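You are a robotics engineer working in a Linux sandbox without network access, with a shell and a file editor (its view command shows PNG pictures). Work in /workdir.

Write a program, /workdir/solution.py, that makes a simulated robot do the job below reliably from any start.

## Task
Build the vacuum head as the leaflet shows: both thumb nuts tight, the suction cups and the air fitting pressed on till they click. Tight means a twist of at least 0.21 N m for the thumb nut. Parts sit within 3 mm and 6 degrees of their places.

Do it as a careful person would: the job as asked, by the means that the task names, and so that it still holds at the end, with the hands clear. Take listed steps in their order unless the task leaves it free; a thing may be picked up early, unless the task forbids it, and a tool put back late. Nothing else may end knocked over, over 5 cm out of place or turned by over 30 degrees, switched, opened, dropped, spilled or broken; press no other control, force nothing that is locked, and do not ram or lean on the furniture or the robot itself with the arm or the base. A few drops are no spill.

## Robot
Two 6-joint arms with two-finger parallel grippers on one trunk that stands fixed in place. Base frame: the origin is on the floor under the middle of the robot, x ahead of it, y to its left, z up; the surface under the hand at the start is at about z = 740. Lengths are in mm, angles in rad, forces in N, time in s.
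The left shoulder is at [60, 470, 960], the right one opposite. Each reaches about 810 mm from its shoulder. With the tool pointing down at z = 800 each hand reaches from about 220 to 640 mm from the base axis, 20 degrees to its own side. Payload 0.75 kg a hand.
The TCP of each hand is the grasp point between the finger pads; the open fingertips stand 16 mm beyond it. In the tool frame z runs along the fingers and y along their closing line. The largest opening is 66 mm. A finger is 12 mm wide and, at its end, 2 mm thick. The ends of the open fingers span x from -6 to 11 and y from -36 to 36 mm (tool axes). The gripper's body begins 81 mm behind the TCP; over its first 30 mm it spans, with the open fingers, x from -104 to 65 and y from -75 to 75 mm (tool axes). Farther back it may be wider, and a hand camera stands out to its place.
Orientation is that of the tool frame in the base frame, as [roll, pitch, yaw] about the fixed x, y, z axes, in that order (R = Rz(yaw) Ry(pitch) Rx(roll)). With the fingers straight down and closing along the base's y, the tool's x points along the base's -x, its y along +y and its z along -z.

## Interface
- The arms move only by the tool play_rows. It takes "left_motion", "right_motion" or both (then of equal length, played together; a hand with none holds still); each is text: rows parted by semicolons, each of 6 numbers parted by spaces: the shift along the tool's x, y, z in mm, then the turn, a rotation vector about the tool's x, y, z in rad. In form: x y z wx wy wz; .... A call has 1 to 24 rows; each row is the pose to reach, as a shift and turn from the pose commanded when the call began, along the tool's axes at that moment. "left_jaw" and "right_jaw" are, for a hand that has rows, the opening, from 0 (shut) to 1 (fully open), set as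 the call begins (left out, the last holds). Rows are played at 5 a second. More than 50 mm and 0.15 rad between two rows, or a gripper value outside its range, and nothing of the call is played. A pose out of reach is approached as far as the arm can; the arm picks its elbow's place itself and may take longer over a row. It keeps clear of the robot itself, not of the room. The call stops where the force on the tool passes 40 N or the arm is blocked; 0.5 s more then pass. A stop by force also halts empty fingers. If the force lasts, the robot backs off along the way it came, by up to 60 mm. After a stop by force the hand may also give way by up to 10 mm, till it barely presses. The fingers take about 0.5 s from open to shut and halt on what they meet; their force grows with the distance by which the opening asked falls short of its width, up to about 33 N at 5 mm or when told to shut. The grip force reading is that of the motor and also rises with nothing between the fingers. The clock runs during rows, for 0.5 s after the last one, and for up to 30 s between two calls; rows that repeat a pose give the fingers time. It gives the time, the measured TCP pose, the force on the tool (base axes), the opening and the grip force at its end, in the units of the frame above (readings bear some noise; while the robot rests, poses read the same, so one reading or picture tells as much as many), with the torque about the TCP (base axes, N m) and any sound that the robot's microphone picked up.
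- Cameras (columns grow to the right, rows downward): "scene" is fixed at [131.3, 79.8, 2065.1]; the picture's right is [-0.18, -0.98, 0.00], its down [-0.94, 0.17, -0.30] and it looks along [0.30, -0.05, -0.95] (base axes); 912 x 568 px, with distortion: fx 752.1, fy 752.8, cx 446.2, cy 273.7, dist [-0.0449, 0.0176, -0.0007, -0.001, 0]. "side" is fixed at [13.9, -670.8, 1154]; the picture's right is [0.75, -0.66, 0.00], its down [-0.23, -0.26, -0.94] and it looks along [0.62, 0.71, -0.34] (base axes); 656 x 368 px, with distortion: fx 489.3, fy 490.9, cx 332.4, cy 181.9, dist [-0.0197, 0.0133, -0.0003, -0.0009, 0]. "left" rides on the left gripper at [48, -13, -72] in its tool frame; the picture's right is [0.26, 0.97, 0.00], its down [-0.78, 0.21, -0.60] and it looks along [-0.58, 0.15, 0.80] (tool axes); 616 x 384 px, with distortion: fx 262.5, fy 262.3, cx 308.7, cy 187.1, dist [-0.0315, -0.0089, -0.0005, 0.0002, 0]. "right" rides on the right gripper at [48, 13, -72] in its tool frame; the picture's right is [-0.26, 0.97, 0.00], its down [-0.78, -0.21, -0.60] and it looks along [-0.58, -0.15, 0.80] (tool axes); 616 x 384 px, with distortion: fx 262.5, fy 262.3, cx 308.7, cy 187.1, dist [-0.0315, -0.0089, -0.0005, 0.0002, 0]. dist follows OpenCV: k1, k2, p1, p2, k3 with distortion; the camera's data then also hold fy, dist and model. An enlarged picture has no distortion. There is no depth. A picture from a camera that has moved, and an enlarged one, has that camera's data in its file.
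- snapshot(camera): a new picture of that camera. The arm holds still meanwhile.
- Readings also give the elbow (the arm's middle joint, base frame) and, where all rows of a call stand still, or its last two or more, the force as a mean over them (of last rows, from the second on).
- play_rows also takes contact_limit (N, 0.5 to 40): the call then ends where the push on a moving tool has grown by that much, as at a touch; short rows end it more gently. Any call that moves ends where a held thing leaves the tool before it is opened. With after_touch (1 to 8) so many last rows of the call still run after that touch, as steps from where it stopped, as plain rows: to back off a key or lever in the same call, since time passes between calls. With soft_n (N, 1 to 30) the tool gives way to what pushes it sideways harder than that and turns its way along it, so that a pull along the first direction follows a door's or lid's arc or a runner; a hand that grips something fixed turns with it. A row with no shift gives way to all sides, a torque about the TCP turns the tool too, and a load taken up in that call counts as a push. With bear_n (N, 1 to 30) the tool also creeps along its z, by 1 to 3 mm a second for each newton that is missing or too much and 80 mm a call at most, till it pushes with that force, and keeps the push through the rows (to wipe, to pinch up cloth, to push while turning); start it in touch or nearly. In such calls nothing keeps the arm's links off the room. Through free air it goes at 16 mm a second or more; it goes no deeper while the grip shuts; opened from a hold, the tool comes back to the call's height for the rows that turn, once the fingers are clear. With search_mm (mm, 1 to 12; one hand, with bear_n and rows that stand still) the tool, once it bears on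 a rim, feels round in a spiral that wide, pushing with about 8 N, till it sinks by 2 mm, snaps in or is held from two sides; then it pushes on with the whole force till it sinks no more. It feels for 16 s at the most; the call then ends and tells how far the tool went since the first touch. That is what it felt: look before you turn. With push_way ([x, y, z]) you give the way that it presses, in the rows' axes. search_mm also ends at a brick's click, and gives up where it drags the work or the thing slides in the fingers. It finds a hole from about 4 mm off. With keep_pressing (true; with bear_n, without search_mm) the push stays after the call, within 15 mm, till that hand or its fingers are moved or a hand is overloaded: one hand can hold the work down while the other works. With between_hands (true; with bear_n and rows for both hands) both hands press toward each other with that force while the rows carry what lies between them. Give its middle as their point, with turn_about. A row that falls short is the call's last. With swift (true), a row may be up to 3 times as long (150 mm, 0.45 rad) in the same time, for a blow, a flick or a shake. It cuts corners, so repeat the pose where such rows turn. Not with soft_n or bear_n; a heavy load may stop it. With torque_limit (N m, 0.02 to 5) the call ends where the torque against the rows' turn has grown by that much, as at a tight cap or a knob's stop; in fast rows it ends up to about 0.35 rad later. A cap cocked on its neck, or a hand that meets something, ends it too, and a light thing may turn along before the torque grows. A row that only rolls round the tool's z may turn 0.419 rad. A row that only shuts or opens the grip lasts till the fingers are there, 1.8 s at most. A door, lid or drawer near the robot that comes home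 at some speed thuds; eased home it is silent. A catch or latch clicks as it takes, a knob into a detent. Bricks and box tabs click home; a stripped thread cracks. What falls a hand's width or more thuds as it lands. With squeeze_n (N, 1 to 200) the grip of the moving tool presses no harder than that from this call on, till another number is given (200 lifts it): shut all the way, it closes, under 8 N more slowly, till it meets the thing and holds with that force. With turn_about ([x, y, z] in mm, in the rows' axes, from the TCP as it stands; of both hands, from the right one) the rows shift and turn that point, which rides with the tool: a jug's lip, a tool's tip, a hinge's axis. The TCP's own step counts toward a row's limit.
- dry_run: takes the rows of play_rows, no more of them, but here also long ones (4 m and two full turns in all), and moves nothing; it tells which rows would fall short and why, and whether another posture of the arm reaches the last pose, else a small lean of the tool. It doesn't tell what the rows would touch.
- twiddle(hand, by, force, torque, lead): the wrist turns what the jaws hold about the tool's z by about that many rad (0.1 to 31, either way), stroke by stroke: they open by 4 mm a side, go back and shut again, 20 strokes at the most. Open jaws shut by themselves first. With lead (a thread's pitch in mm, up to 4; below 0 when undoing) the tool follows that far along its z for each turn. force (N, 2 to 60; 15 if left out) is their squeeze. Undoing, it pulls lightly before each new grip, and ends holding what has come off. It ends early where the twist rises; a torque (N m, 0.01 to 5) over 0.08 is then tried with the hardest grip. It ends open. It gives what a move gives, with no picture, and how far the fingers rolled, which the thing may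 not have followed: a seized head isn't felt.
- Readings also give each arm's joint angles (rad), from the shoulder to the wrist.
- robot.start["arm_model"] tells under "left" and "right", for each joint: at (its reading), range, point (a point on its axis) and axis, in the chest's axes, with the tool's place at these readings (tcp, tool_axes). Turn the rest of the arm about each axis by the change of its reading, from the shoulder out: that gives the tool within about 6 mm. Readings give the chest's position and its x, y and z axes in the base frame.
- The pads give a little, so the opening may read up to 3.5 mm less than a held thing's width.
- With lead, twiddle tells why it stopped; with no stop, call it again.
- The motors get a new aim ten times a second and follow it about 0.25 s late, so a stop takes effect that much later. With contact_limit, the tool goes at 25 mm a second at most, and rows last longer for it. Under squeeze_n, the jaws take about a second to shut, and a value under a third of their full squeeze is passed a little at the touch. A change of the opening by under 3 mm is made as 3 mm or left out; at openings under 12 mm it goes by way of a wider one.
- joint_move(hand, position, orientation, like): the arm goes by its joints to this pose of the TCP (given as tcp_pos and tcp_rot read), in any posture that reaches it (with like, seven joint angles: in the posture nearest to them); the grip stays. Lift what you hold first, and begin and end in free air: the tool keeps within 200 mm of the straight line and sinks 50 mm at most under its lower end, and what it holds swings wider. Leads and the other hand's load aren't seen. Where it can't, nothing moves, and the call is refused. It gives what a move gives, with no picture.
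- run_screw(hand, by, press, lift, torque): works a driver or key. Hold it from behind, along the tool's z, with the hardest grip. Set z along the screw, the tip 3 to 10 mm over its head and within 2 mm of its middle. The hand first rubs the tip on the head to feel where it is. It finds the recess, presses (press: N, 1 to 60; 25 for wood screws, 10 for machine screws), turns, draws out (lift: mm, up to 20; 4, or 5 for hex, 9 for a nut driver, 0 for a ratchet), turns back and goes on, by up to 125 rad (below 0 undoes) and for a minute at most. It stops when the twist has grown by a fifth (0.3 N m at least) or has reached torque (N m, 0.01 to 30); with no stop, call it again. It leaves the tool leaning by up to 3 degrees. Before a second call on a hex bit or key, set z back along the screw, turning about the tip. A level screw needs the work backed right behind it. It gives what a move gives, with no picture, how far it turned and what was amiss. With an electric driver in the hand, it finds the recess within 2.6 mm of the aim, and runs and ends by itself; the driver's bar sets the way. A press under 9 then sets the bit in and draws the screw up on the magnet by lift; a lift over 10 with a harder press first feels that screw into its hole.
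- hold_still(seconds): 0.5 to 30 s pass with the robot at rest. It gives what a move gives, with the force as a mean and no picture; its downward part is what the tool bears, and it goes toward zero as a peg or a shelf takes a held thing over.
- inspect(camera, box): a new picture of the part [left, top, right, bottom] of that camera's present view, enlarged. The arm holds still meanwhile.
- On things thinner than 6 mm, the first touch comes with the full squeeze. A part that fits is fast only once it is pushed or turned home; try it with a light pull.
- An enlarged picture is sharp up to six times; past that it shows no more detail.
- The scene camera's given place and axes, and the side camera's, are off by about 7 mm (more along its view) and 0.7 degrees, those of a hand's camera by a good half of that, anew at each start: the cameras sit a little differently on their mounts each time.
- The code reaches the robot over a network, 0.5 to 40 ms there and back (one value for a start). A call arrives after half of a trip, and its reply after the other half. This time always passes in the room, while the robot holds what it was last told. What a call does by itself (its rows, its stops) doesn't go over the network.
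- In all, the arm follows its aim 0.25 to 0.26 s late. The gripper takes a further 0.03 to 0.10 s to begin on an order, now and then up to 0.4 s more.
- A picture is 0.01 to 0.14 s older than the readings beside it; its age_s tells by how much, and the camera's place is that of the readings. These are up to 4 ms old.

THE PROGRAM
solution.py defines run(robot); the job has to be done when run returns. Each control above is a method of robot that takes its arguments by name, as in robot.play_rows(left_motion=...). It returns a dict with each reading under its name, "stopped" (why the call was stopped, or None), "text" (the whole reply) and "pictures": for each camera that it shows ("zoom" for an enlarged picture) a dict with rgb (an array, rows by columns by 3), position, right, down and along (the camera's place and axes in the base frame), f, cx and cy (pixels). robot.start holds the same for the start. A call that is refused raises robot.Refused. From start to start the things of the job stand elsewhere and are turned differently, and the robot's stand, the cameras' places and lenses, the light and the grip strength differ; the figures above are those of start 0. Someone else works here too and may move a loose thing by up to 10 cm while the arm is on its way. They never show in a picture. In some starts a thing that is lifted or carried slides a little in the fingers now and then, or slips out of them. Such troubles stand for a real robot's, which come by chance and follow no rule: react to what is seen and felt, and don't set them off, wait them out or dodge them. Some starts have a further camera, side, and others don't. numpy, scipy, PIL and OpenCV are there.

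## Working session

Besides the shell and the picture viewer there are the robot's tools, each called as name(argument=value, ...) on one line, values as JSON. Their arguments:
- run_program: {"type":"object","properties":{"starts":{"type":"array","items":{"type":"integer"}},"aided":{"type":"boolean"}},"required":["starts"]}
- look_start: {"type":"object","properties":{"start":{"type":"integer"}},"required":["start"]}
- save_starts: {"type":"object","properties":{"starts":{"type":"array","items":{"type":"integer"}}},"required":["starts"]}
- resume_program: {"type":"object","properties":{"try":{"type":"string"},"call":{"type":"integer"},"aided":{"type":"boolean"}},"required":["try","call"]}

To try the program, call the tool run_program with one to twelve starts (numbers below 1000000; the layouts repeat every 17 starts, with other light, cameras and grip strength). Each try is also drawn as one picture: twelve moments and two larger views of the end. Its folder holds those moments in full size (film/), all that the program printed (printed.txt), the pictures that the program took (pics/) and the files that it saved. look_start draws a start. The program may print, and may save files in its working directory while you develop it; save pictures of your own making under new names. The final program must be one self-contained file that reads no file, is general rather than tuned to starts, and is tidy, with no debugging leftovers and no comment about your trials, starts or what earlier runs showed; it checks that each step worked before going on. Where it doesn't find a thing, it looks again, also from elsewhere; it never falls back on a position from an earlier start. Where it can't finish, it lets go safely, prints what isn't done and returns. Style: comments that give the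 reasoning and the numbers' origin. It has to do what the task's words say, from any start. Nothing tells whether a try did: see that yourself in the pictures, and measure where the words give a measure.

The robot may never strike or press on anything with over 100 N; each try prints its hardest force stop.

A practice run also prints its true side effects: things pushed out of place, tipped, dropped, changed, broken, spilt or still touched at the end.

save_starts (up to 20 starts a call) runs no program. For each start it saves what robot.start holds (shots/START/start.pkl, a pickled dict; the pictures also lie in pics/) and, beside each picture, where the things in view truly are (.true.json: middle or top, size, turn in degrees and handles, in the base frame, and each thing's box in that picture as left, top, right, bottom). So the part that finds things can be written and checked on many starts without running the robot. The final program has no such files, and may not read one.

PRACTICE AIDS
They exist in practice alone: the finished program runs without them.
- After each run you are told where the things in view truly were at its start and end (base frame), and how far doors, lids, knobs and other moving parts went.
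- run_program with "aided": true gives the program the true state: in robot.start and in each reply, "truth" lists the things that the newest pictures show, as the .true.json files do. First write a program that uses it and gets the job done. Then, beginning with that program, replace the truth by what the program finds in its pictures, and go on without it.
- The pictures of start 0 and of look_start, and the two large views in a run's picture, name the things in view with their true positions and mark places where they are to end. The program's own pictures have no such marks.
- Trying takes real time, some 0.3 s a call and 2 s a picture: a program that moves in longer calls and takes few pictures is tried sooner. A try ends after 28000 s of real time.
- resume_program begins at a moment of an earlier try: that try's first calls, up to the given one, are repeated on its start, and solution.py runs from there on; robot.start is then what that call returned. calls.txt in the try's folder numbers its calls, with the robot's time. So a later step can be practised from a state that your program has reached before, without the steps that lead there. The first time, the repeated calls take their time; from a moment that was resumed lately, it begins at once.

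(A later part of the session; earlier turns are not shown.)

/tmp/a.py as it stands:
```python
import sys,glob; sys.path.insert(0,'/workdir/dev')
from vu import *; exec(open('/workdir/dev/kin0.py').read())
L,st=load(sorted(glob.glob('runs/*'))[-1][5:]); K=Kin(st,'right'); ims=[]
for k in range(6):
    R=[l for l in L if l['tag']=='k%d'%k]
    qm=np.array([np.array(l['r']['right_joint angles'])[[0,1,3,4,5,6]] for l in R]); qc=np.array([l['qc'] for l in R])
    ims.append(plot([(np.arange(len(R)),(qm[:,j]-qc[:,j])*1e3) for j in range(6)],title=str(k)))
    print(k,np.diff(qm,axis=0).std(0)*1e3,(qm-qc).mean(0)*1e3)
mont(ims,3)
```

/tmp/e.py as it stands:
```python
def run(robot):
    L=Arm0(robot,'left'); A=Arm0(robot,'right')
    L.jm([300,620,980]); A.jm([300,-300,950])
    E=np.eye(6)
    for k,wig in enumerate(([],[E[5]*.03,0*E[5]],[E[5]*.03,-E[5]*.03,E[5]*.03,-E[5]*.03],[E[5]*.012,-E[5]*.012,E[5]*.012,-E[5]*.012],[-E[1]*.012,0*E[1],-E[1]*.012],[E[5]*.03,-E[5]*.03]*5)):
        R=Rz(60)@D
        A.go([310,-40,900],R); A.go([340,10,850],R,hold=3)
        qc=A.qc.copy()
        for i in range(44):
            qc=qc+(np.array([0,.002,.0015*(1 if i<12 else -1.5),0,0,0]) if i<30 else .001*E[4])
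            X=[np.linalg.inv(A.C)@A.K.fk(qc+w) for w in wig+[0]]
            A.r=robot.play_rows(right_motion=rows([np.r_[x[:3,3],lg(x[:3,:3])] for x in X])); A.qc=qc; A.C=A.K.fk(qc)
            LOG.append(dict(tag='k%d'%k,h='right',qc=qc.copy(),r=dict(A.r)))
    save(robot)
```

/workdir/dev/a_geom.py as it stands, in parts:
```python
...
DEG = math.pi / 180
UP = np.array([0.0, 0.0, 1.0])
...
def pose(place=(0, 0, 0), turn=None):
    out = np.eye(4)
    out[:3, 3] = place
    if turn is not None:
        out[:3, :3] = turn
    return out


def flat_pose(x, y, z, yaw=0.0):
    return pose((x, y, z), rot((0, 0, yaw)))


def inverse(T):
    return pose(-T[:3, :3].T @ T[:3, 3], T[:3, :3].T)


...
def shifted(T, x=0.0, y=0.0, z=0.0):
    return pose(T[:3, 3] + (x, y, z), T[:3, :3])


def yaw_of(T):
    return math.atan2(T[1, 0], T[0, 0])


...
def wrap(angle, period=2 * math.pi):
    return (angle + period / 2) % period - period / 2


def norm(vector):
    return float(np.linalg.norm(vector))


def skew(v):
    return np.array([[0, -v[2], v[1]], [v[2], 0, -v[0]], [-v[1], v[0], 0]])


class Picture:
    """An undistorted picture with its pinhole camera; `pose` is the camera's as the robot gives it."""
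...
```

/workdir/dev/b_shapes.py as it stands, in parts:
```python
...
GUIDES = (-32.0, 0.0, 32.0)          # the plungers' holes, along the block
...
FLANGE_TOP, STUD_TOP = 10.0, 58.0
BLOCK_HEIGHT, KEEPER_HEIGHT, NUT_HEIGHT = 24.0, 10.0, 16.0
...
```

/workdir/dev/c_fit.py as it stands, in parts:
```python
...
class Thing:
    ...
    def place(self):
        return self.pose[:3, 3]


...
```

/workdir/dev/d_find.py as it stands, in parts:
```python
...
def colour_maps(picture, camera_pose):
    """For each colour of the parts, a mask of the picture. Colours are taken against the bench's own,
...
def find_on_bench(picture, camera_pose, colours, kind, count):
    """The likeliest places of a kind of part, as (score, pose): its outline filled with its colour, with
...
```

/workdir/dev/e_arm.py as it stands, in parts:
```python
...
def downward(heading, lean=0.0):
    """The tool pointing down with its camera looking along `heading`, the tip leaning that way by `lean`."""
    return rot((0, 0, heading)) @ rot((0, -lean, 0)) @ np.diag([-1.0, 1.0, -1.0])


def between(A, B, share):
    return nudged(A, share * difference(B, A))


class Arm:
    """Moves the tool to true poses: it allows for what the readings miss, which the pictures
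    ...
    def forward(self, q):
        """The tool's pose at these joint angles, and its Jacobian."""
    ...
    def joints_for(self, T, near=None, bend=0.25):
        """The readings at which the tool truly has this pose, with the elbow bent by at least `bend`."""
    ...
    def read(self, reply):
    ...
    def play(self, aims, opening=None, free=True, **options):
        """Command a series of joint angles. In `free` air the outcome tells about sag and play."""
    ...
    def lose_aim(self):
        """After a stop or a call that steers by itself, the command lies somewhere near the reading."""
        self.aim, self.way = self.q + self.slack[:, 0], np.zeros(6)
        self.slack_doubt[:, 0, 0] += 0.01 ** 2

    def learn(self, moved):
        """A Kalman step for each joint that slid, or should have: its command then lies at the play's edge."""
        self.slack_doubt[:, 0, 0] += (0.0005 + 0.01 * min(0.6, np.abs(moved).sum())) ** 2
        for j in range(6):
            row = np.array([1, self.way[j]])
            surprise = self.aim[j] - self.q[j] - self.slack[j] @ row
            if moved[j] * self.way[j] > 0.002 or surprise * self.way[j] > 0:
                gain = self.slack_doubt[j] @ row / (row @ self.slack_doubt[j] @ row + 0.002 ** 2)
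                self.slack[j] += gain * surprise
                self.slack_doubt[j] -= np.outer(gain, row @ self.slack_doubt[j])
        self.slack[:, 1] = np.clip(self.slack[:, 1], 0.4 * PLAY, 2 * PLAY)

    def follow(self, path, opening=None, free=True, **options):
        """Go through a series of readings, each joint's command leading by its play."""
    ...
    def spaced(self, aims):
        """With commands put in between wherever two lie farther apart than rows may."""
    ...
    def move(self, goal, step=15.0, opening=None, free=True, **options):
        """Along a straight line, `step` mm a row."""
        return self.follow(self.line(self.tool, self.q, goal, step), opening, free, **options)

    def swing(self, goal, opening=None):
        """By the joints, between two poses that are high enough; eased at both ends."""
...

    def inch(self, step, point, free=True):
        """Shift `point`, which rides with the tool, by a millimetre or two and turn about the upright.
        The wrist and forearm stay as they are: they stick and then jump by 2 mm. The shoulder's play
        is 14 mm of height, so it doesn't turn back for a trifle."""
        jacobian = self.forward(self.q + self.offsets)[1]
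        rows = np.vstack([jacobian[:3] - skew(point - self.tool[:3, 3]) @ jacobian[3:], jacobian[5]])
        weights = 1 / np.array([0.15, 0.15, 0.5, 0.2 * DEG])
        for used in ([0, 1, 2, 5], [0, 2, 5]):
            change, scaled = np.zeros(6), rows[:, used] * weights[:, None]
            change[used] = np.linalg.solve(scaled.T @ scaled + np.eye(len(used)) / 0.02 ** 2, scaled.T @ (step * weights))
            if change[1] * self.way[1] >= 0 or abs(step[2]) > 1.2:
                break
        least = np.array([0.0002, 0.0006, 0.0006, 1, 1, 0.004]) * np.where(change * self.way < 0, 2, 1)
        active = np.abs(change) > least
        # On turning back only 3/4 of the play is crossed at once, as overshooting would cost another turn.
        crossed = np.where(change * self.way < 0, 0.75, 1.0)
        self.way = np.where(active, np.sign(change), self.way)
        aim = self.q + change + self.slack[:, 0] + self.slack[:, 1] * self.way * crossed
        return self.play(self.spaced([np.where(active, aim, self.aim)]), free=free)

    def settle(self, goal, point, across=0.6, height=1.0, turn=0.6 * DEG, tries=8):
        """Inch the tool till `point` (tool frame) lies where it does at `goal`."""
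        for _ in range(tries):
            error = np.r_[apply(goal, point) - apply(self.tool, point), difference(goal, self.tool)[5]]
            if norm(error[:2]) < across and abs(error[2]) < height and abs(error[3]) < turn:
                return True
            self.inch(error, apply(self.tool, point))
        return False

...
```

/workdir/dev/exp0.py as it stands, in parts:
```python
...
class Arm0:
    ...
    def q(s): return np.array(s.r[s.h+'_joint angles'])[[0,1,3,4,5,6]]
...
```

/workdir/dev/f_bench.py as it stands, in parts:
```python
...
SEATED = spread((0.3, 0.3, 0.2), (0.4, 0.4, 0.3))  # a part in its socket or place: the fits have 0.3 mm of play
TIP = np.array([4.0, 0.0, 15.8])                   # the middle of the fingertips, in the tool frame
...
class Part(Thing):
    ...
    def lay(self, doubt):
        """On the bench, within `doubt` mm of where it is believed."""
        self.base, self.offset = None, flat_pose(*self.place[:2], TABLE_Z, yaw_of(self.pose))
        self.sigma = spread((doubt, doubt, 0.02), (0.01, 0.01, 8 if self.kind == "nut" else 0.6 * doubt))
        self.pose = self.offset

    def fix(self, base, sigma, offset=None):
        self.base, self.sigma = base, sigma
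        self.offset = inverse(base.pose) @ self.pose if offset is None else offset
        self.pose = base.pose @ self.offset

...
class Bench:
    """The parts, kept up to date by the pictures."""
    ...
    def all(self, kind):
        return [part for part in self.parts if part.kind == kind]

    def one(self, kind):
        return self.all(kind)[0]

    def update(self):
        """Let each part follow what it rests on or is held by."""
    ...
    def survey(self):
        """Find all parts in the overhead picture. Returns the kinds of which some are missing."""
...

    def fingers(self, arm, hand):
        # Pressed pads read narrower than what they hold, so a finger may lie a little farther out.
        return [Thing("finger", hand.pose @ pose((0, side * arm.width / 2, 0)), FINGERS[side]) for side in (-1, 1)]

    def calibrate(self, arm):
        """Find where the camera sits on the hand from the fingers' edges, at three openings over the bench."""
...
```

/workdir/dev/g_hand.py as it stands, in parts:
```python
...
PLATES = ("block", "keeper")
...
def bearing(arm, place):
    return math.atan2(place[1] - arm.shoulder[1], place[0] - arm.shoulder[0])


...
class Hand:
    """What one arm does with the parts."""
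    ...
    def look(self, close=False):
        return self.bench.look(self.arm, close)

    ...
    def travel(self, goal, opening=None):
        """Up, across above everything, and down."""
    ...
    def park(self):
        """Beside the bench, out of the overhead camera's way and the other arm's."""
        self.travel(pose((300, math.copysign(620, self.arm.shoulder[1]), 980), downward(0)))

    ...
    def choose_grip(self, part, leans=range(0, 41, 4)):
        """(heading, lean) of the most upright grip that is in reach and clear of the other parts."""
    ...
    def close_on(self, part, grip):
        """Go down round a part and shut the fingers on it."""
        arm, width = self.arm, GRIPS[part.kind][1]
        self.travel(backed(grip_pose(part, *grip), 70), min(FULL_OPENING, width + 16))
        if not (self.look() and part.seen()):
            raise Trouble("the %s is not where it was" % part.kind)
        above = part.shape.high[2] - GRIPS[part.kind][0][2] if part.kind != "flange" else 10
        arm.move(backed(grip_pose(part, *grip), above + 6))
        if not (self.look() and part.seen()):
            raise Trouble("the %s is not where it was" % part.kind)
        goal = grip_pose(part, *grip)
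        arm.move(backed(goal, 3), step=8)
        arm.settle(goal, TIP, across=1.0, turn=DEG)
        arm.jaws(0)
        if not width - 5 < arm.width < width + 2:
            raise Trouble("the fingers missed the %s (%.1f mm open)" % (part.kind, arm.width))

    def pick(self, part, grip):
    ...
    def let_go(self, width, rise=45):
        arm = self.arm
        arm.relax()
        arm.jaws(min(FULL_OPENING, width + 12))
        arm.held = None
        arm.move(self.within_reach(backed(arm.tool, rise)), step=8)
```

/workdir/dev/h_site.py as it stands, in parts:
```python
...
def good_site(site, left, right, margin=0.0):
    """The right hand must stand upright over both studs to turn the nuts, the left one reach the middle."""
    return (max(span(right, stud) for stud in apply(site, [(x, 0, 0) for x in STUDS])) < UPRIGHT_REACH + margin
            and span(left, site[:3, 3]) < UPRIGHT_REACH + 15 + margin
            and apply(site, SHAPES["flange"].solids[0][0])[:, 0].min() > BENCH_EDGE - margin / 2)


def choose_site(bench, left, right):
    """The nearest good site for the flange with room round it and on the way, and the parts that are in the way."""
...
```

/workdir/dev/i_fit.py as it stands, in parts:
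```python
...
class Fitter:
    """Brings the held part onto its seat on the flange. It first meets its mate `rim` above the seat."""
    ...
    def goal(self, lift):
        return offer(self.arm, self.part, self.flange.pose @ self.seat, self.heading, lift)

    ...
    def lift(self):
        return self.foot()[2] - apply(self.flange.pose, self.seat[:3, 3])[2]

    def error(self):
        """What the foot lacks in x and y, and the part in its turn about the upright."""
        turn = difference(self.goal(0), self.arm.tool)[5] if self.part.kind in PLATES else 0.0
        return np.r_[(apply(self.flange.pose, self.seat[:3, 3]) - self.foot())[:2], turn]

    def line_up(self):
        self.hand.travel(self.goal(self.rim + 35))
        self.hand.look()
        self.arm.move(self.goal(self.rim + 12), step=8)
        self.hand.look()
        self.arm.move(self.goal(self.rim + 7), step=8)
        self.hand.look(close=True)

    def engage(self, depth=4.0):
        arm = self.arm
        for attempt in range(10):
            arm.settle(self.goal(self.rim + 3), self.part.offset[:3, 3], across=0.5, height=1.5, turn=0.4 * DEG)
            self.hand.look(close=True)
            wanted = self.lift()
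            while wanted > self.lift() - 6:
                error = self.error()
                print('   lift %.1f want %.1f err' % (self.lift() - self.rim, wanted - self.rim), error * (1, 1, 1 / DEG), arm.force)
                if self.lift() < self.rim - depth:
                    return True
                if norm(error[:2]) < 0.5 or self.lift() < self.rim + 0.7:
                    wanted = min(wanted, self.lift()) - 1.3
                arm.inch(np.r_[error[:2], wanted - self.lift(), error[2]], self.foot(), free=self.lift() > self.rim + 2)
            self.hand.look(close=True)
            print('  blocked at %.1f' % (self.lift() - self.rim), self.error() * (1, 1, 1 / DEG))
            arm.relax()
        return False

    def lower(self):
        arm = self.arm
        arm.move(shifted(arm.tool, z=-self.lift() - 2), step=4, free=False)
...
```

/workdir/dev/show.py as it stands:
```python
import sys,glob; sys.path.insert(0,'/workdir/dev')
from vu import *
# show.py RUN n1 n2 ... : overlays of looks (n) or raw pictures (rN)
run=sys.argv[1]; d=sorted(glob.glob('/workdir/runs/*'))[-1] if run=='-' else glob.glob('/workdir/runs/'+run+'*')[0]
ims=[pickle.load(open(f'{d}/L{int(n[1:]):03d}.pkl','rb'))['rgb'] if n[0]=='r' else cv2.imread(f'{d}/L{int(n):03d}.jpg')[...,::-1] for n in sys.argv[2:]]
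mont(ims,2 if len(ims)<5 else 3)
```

run_program(starts=[2], aided=true)

```text
start 2: the program ran to its end; ended at 415 s after 278 calls; force stops 0; side effects: none; picture: runs/014_start2/film.png
truly, at the start (base frame, mm): flange plate middle [529.0, 30.0, 769.0], turned -56.0 degrees; guide block middle [389.0, 291.0, 752.0], turned -98.0 degrees; keeper plate middle [566.0, 254.0, 745.0], turned -60.0 degrees; brass plunger middle [575.0, -245.0, 773.0], turned -75.0 degrees; brass plunger middle [586.0, -285.0, 773.0], turned -75.0 degrees; brass plunger middle [597.0, -326.0, 773.0], turned -75.0 degrees; suction cup middle [444.0, -201.0, 751.0], turned -73.0 degrees; suction cup middle [624.0, -124.0, 751.0], turned -83.0 degrees; suction cup middle [557.0, -167.0, 751.0], turned -119.0 degrees; thumb nut middle [347.0, -105.0, 748.0], turned -101.0 degrees; thumb nut middle [441.0, -152.0, 748.0], turned -106.0 degrees; air fitting middle [608.0, -366.0, 766.0], turned -75.0 degrees; plunger holder middle [592.0, -306.0, 750.0], turned -75.0 degrees
truly, at the end (base frame, mm): flange plate middle [529.0, 30.0, 769.0], turned -56.0 degrees; guide block middle [389.0, 291.0, 752.0], turned -98.0 degrees; keeper plate middle [566.0, 254.0, 745.0], turned -60.0 degrees; brass plunger middle [575.0, -245.0, 773.0], turned -75.0 degrees; brass plunger middle [586.0, -285.0, 773.0], turned -75.0 degrees; brass plunger middle [597.0, -326.0, 773.0], turned -75.0 degrees; suction cup middle [444.0, -201.0, 751.0], turned -73.0 degrees; suction cup middle [624.0, -124.0, 751.0], turned -83.0 degrees; suction cup middle [557.0, -167.0, 751.0], turned -119.0 degrees; thumb nut middle [347.0, -105.0, 748.0], turned -101.0 degrees; thumb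 nut middle [441.0, -152.0, 748.0], turned -106.0 degrees; air fitting middle [608.0, -366.0, 766.0], turned -75.0 degrees; plunger holder middle [592.0, -306.0, 750.0], turned -75.0 degrees
```

```bash
cd /workdir; python3 /tmp/a.py
```

```text
0 [0.3  1.92 2.63 0.   2.81 0.  ] [ 0.49 12.66 10.42 -0.93 -2.91 -1.74]
1 [0.3  2.19 3.27 0.66 4.57 2.96] [ 1.12 24.59 -6.85 -0.66  9.45  5.97]
2 [0.44 1.66 4.43 1.24 5.45 2.76] [  0.83  31.82 -13.65  -1.02  11.18  -7.65]
3 [0.33 2.15 3.91 1.21 3.84 2.25] [  0.22  38.32 -23.67  -1.09  15.77  -3.17]
4 [0.   2.36 3.94 1.71 5.06 0.3 ] [ -0.69  42.23 -32.31  -2.    17.14  -2.6 ]
5 [0.44 1.96 4.61 1.67 5.74 2.58] [  0.33  53.8  -43.44  -2.29  25.18  -8.3 ]
```

View /workdir/m1.png

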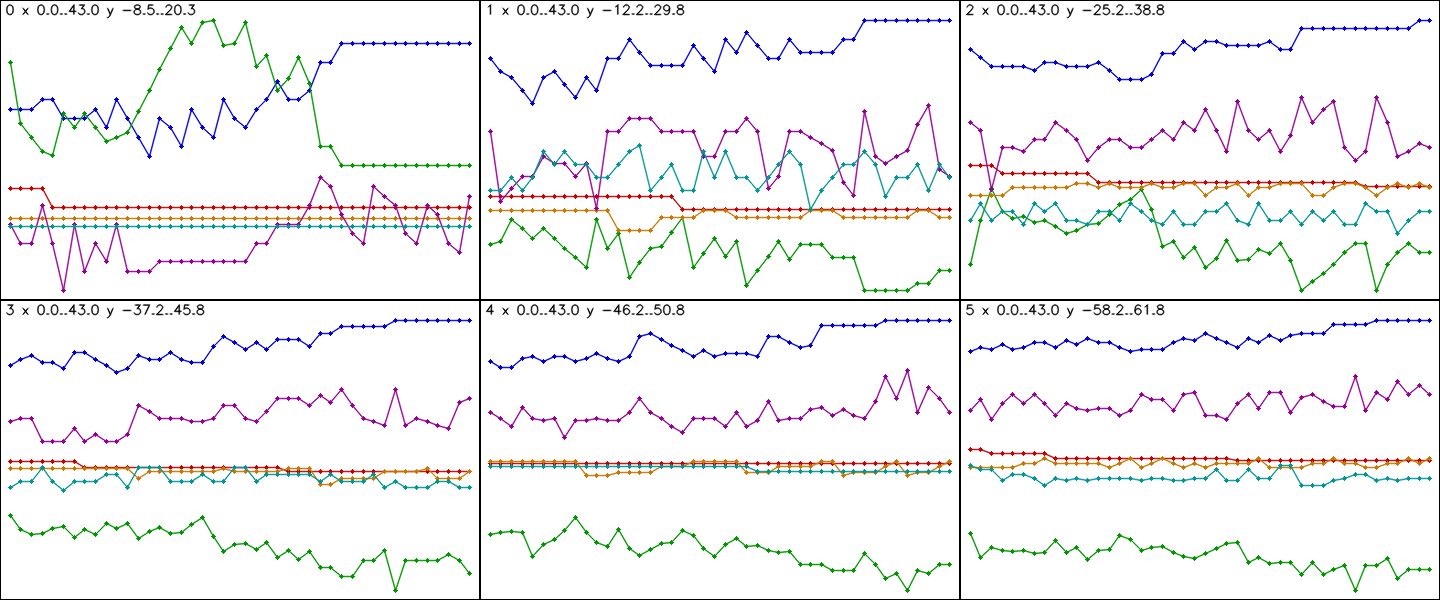

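```bash
cd /workdir; python3 - <<'E'
import re
s=open('dev/e_arm.py').read()
a=s.index('    def inch('); b=s.index('    def settle(')
s=s[:a]+'''    def inch(self, step, point, free=True):
        """Shift `point`, which rides with the tool, by a few millimetres and turn about the upright.
        The waist and the wrist have the least play, so they do the level part. The shoulder's play is
        14 mm of height: it moves only for more than a trifle."""
        jacobian = self.forward(self.q + self.offsets)[1]
        rows = np.vstack([jacobian[:3] - skew(point - self.tool[:3, 3]) @ jacobian[3:], jacobian[5]])
        rises = step[2] * self.way[1] > 0
        used, counts = ([0, 1, 4, 5], [0, 1, 2, 3]) if abs(step[2]) > (2 if rises else 0.8) else ([0, 4, 5], [0, 1, 3])
        change = np.zeros(6)
        change[used] = np.linalg.solve(rows[np.ix_(counts, used)], step[counts])
        active = np.abs(change) > (0.0005, 0, 0, 0, 0.0015, 0.003)
        # On turning back only 3/4 of the play is crossed at once, as overshooting would cost another turn.
        crossed = np.where(change * self.way < 0, 0.75, 1.0)
        self.way = np.where(active, np.sign(change), self.way)
        aim = np.where(active, self.q + change + self.slack[:, 0] + self.slack[:, 1] * self.way * crossed, self.aim)
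        aim[2], self.way[2] = self.q[2] + self.slack[2, 0], 0
        return self.play(self.spaced([aim]), free=free)

'''+s[b:]
s=s.replace("across=0.6, height=1.0, turn=0.6 * DEG, tries=8","across=1.0, height=2.0, turn=0.6 * DEG, tries=6")
s=s.replace("(0.0005 + 0.01 * min(0.6, np.abs(moved).sum())) ** 2","(0.001 + 0.01 * min(0.6, np.abs(moved).sum())) ** 2")
s=s.replace("+ 0.002 ** 2)","+ 0.003 ** 2)")
s+='''
    def steer(self, count, **options):
        """A call of rows that stand still, in which the robot steers by itself."""
        self.read(self.robot.play_rows(**{self.side + "_motion": "; ".join(["0 0 0 0 0 0"] * count)}, **options))
'''
open('dev/e_arm.py','w').write(s)

s=open('dev/f_bench.py').read()
s=s.replace('''    def fingers(self''','''    def find_again(self, lost):
        """Look for these parts from overhead, with the arms out of the way. Returns those that aren't found."""
        picture = Picture(self.robot.snapshot(camera="scene")["pictures"]["scene"])
        colours, missing = colour_maps(picture, self.overhead.pose), []
        for part in lost:
            known = [p for p in self.all(part.kind) if p not in lost and p.base is None]
            found = [T for score, T in find_on_bench(picture, self.overhead.pose, colours, part.kind, len(self.all(part.kind)))
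                     if score > 0.62 and all(norm(T[:2, 3] - p.place[:2]) > 15 for p in known)]
            if found:
                T = min(found, key=lambda T: norm(T[:3, 3] - part.place))
                part.pose = flat_pose(*T[:3, 3], yaw_of(part.pose) + wrap(yaw_of(T) - yaw_of(part.pose), math.pi))
                part.lay(5.0)
            else:
                missing.append(part)
        self.update()
        return missing

    def fingers(self''')
open('dev/f_bench.py','w').write(s)

s=open('dev/i_fit.py').read()
a=s.index('    def line_up(')
s=s[:a]+'''    def line_up(self):
        if self.part.kind in PLATES:
            self.hand.travel(self.goal(self.rim + 35) @ pose((0, 45, 0)))
            self.hand.look()
        self.hand.travel(self.goal(self.rim + 30))
        self.hand.look()
        self.arm.move(self.goal(self.rim + 10), step=8)
        self.hand.look(close=True)

    def engage(self, depth=4.0):
        arm = self.arm
        for attempt in range(4):
            arm.move(self.goal(self.rim + 5), step=8)
            arm.settle(self.goal(self.rim + 4), self.part.offset[:3, 3], across=0.8, turn=0.4 * DEG)
            print('   before search: lift %.1f' % (self.lift() - self.rim), self.error() * (1, 1, 1 / DEG))
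            arm.steer(5, bear_n=6, search_mm=4, push_way=list(arm.tool[:3, :3].T @ -UP))
            print('   after search: t %.0f lift %.1f' % (arm.reply['clock'], self.lift() - self.rim), self.error() * (1, 1, 1 / DEG), arm.force, [l for l in arm.reply['text'].split('\\n') if ': [' not in l][5:])
            arm.lose_aim()
            self.hand.look(close=True)
            print('   seen lift %.1f' % (self.lift() - self.rim), self.error() * (1, 1, 1 / DEG))
            if self.lift() < self.rim - depth:
                return True
            arm.move(self.goal(self.rim + 15), step=8)
        return False

    def lower(self):
        pass
'''
open('dev/i_fit.py','w').write(s)
s=open('/tmp/e.py').read()
E
cat > dev/x1.py <<'E'

def run(robot):
    left,right=Arm(robot,'left'),Arm(robot,'right'); B=Bench(robot,[left,right]); L,R=Hand(left,B),Hand(right,B)
    L.park(); R.park(); print(B.survey()); F=B.one('flange')
    for H,s in((L,1),(R,-1)):
        H.arm.swing(pose((350,s*380,900),downward(0))); print(B.calibrate(H.arm))
        c=F.place[:2]+[-90,s*120]; H.arm.swing(pose((*c,920),downward(bearing(H.arm,c)))); H.look(); H.park()
    site,bl=choose_site(B,left,right)
    for k in range(3):
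        grips=[(H.choose_grip(F)[::-1],i) for i,H in enumerate((L,R))]; g,i=min(grips); H=(L,R)[i]; A=H.arm
        H.close_on(F,g[::-1]); H.look(); rel=inverse(F.pose)@A.tool; start=F.pose
        A.follow([A.joints_for(shifted(between(start,site,s)@rel,z=1),bend=.1) for s in np.linspace(0,1.1,30)],free=False)
        F.pose=A.tool@inverse(rel); print('dragged',F.place,yaw_of(F.pose)/DEG,site[:3,3],A.force,A.width); F.lay(5)
        H.let_go(22); H.park(); print(B.find_again([F]),F.place,yaw_of(F.pose)/DEG)
        if good_site(F.pose,left,right,15): break
    b=B.one('block'); L.pick(b,L.choose_grip(b,range(12,30,4))); print('width',left.width)
    seat=flat_pose(0,0,FLANGE_TOP); f=Fitter(L,seat,STUD_TOP-FLANGE_TOP,bearing(left,F.place)); f.line_up()
    if not f.engage(): return
    L.let_go(44); b.fix(F,SEATED,seat); L.look(); L.park()
    for p,x in zip(B.all('plunger'),GUIDES[::-1]):
        g=R.choose_grip(p,range(12,41,4)); print('grip',np.array(g)/DEG); R.pick(p,g); print('width',right.width)
        seat=flat_pose(x,0,FLANGE_TOP); f=Fitter(R,seat,BLOCK_HEIGHT,bearing(right,F.place)); f.line_up()
        if not f.engage(): return
        R.let_go(12); p.fix(F,SEATED,seat); R.look()
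E
python3 - <<'E'
s=open('/workdir/dev/g_hand.py').read()
s=s.replace("arm.settle(goal, TIP, across=1.0, turn=DEG)","arm.settle(goal, TIP, across=1.3, height=1.3, turn=DEG)")
open('/workdir/dev/g_hand.py','w').write(s)
E
dev/mk.sh g_hand.py h_site.py i_fit.py dbg.py x1.py
```

```text
(no output)
```

run_program(starts=[0], aided=true)

```text
start 0: the program ran to its end; ended at 282 s after 185 calls; force stops 0; side effects: none; picture: runs/015_start0/film.png
truly, at the start (base frame, mm): flange plate middle [465.0, 10.0, 769.0], turned -55.0 degrees; guide block middle [480.0, 269.0, 752.0], turned -81.0 degrees; keeper plate middle [614.0, 247.0, 745.0], turned -125.0 degrees; brass plunger middle [623.0, -196.0, 773.0], turned -98.0 degrees; brass plunger middle [618.0, -238.0, 773.0], turned -98.0 degrees; brass plunger middle [612.0, -279.0, 773.0], turned -98.0 degrees; suction cup middle [515.0, -176.0, 751.0], turned -82.0 degrees; suction cup middle [480.0, -262.0, 751.0], turned -75.0 degrees; suction cup middle [522.0, -337.0, 751.0], turned -108.0 degrees; thumb nut middle [443.0, -156.0, 748.0], turned -111.0 degrees; thumb nut middle [393.0, -236.0, 748.0], turned -66.0 degrees; air fitting middle [606.0, -321.0, 766.0], turned -98.0 degrees
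truly, at the end (base frame, mm): flange plate middle [363.0, -32.0, 769.0], turned -51.0 degrees; guide block middle [363.0, -32.0, 764.0], turned -51.0 degrees; keeper plate middle [614.0, 247.0, 745.0], turned -125.0 degrees; brass plunger middle [383.0, -57.0, 781.0], turned -90.0 degrees; brass plunger middle [363.0, -33.0, 781.0], turned -39.0 degrees; brass plunger middle [342.0, -7.0, 781.0], turned -64.0 degrees; suction cup middle [515.0, -176.0, 751.0], turned -82.0 degrees; suction cup middle [480.0, -262.0, 751.0], turned -75.0 degrees; suction cup middle [522.0, -337.0, 751.0], turned -108.0 degrees; thumb nut middle [443.0, -156.0, 748.0], turned -111.0 degrees; thumb nut middle [393.0, -236.0, 748.0], turned -66.0 degrees; air fitting middle [604.0, -322.0, 766.0], turned -97.0 degrees; plunger holder middle [612.0, -259.0, 750.0], turned -97.0 degrees
 2.3 0.7] [-0.   0.3  0.2] fl0.4/81 bl0.3/134 ke1.0/13 nu0.8/25 pl0.6/44 pl0.8/147 held [11.88  0.08 49.8 ] [-12.01  -0.33]
  L25 r t=211 True corr [ 0.4  0.  -3.7] [ 0.1 -0.3  0.1] fl0.6/45 bl1.0/891 pl1.0/172 pl0.9/297 held [11.25  0.07 49.14] [-10.9   0. ]
   before search: lift 4.0 [-0.62 -0.28  0.  ]
  STOP stopped in row 5 (right hand): it sank and bears again, or is held from two sides; the commanded pose is now the measured one
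   after search: t 218 lift -16.3 [-2.24 -3.16  0.  ] [-1.2 -2.5  1.2] ['stopped in row 5 (right hand): it sank and bears again, or is held from two sides; the commanded pose is now the measured one']
  L26 r t=218 True corr [ 0.1 -0.  -0.6] [-0.1 -0.   0. ] fl0.6/56 bl1.0/757 pl1.0/220 pl0.7/122 held [12.17 -0.57 48.81] [-12.81   0.73]
   seen lift -16.8 [-2.53 -1.78  0.  ]
  L27 r t=222 True corr [-0.5 -0.4  0.4] [-0.  -0.4  0. ] fl0.3/106 bl1.0/468 ke1.0/111 nu0.8/45 pl0.7/57 pl0.7/56 
grip [19.01 12.  ]
  L28 r t=228 True corr [-0.8 -0.1  3.9] [ 0.2  0.2 -0.1] ho1.0/369 pl0.9/81 fi0.9/66 
  L29 r t=229 True corr [ 0.1 -0.1 -0.1] [ 0.1  0.  -0. ] ho1.0/376 pl0.9/126 fi1.0/119 
  L30 r t=233 True corr [-0.1  0.1 -0.1] [0.  0.2 0. ] ho1.0/466 pl0.9/80 fi1.0/184 
width 10.5
  L31 r t=243 True corr [ 1.8  1.1 -3.4] [ 0.1 -0.4  0.1] fl0.5/112 bl1.0/570 ke1.0/123 pl1.0/75 pl0.9/82 pl0.9/154 held [10.28 -0.47 46.73] [-11.59   0.63]
  L32 r t=244 True corr [ 0.1 -0.  -0.2] [ 0.1 -0.4  0. ] fl0.8/228 bl1.0/796 pl0.9/46 pl0.9/160 pl0.9/285 held [10.01 -0.37 46.25] [-11.05   0.73]
   before search: lift 3.7 [-0.1  -0.48  0.  ]
   after search: t 267 lift 0.9 [ -4.91 -12.67   0.  ] [2.9 4.3 6. ] []
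  L33 r t=267 True corr [-0.1  0.1  0. ] [ 0. -0. -0.] fl0.8/195 bl1.0/554 pl1.0/184 pl0.9/282 held [10.74 -0.4  45.8 ] [-12.15   0.79]
   seen lift 1.1 [ -4.41 -12.47   0.  ]
   before search: lift 6.2 [-1.14 -1.18  0.  ]
  STOP stopped in row 5 (right hand): it sank and bears again, or is held from two sides; the commanded pose is now the measured one
   after search: t 278 lift -23.0 [-1.12 -2.71  0.  ] [-0.9 -0.5  2.2] ['stopped in row 5 (right hand): it sank and bears again, or is held from two sides; the commanded pose is now the measured one']
  L34 r t=278 True corr [ 0.1 -0.2 -0.3] [ 0.1  0.1 -0. ] fl0.5/170 bl1.0/681 pl1.0/130 pl0.9/143 held [12.83 -0.14 45.27] [-15.07   0.41]
   seen lift -23.2 [-0.01 -0.69  0.  ]
  L35 r t=282 True corr [-0.7 -0.3  0.1] [-0.4 -0.1  0.2] fl0.5/176 bl1.0/494 ke1.0/184 pl1.0/79 pl0.9/81 pl0.7/70
```

```bash
cd /workdir; d=$(ls -d runs/* | tail -1); cut -c1-190 $d/printed.txt | grep -v "STOP" | sed -n '8,46p'; python3 dev/show.py - 19 21 23 24 26 32
```

```text
  L5 r t=72 True corr [ 0.   0.  -0.3] [-0.1 -0.   0. ] fl0.6/352 ke1.0/25 
dragged [359.45 -26.91 740.29] -39.93484550680577 [360. -20. 740.] [ 6.9  4.2 -0.7] 20.2
[] [364. -30. 740.] -48.00000000000037
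  L6 l t=99 True corr [-0.5 -1.4 -0.1] [ 0.1 -0.  -0.1] fl0.8/92 bl1.0/394 ke1.0/257 ho0.9/89 nu0.8/20 nu1.0/5 cu0.9/39 cu0.9/31 cu0.8/28 pl0.9/28 pl0.6/18 pl0.8/16 fi1.0/9 
  L7 l t=101 True corr [0.1 0.1 0.2] [0.  0.1 0.1] fl0.8/89 bl1.0/568 ke1.0/186 ho0.9/89 nu0.7/23 nu1.0/2 cu0.9/34 cu0.8/28 cu0.8/25 pl0.9/16 pl0.8/8 pl0.8/5 fi0.9/12 
  L8 l t=105 True corr [-0.1 -0.1  0.2] [-0.  -0.  -0.1] fl1.0/6 bl1.0/718 ke1.0/89 ho1.0/86 nu0.8/10 cu0.9/37 cu0.8/29 cu0.8/23 pl0.8/8 pl0.8/4 pl1.0/1 fi1.0/4 
width 43.7
  L9 l t=114 True corr [0.3 0.5 3.3] [-0.1  0.4  0.2] fl0.8/95 bl1.0/706 ke0.3/1 ho0.8/33 cu0.9/36 pl0.9/21 pl0.8/25 pl0.9/36 fi0.8/22 held [ 6.23 -0.12 23.34] [-11.69  -0.13]
  L10 l t=116 True corr [ 0.3 -0.1 -0.4] [ 0.1 -0.2  0. ] fl0.7/103 bl1.0/705 ho0.9/95 nu1.0/17 pl0.9/40 pl0.9/35 pl0.9/35 fi0.8/22 held [ 6.23 -0.13 23.33] [-11.68  -0.09]
  L11 l t=118 True corr [-0.1 -0.  -0.5] [-0.  -0.1 -0. ] fl0.6/168 bl1.0/603 nu0.8/12 held [ 6.21 -0.01 23.28] [-11.72  -0.11]
   before search: lift 2.8 [-0.09 -0.3  -0.19]
   after search: t 126 lift -7.4 [-0.52 -2.22  0.06] [0.2 1.6 1. ] ['stopped in row 5 (left hand): it sank and bears again, or is held from two sides; the commanded pose is now the measured 
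  L12 l t=126 True corr [ 0.3 -0.8 -4. ] [-0.7  0.1 -0.1] fl0.8/289 bl1.0/574 nu1.0/7 held [ 5.34  0.04 23.06] [-8.43 -0.15]
   seen lift -10.9 [-1.17 -0.05  0.81]
  L13 l t=131 True corr [-1.4 -0.1 -0.2] [ 0.1 -0.2  0.2] fl0.1/55 bl0.1/21 ho0.9/146 nu0.6/44 cu0.1/8 cu1.0/40 cu1.0/33 pl0.9/39 pl0.9/32 pl0.9/36 fi0.9/22 
grip [40.85 12.  ]
  L14 r t=148 True corr [-0.7 -0.   3. ] [-0.  -0.1  0.2] ho1.0/209 pl0.9/83 pl0.9/101 pl0.9/76 
  L15 r t=149 True corr [ 0.  -0.1  0.3] [ 0. -0.  0.] ho1.0/202 pl0.9/120 pl1.0/127 pl1.0/67 
  L16 r t=154 True corr [ 0.  -0.2 -0.6] [-0.   0.1 -0. ] ho1.0/230 pl0.3/15 pl1.0/203 pl1.0/37 
width 10.5
  L17 r t=162 True corr [-0.9  0.5 -0.3] [-0.1 -0.4  0.2] fl0.1/23 bl0.2/80 ho1.0/25 nu0.9/21 cu1.0/34 pl0.3/33 held [ 2.52 -3.82 46.25] [-12.12  -0.27]
  L18 r t=164 False corr [0. 0. 0.] [0. 0. 0.] fl0.1/25 bl0.0/24 pl0.3/50 held [ 2.52 -3.82 46.25] [-12.12  -0.27]
   before search: lift -9.8 [ 6.35 12.24  0.  ]
   after search: t 182 lift -24.2 [2.7  6.45 0.  ] [-0.8 -2.2  3.3] ['stopped in row 5 (right hand): it sank and bears again, or is held from two sides; the commanded pose is now the measure
  L19 r t=182 False corr [0. 0. 0.] [0. 0. 0.] fl0.1/78 bl0.1/32 pl0.8/24 held [ 2.52 -3.82 46.25] [-12.12  -0.27]
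   seen lift -24.2 [2.7  6.45 0.  ]
  L20 r t=186 True corr [1.5 1.4 0.9] [-0.1  0.3 -0.3] fl0.3/124 bl0.2/101 ke1.0/108 ho0.9/41 nu0.8/68 cu1.0/60 pl0.4/31 
grip [-7.49 12.  ]
  L21 r t=192 True corr [ 0.5 -1.8 -0.4] [0.2 0.  0. ] ho1.0/309 pl1.0/86 pl0.9/88 fi0.9/65 
  L22 r t=193 True corr [-0.  -0.  -0.5] [0. 0. 0.] ho1.0/394 pl0.9/120 pl0.9/85 fi0.9/104 
  L23 r t=201 True corr [ 0.  -0.1 -0.1] [0.  0.2 0. ] ho1.0/435 pl0.9/90 pl1.0/85 fi0.9/129 
width 10.5
  L24 r t=210 True corr [0.4 2.3 0.7] [-0.   0.3  0.2] fl0.4/81 bl0.3/134 ke1.0/13 nu0.8/25 pl0.6/44 pl0.8/147 held [11.88  0.08 49.8 ] [-12.01  -0.33]
  L25 r t=211 True corr [ 0.4  0.  -3.7] [ 0.1 -0.3  0.1] fl0.6/45 bl1.0/891 pl1.0/172 pl0.9/297 held [11.25  0.07 49.14] [-10.9   0. ]
   before search: lift 4.0 [-0.62 -0.28  0.  ]
   after search: t 218 lift -16.3 [-2.24 -3.16  0.  ] [-1.2 -2.5  1.2] ['stopped in row 5 (right hand): it sank and bears again, or is held from two sides; the commanded pose is now the meas
  L26 r t=218 True corr [ 0.1 -0.  -0.6] [-0.1 -0.   0. ] fl0.6/56 bl1.0/757 pl1.0/220 pl0.7/122 held [12.17 -0.57 48.81] [-12.81   0.73]
   seen lift -16.8 [-2.53 -1.78  0.  ]
  L27 r t=222 True corr [-0.5 -0.4  0.4] [-0.  -0.4  0. ] fl0.3/106 bl1.0/468 ke1.0/111 nu0.8/45 pl0.7/57 pl0.7/56 
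```

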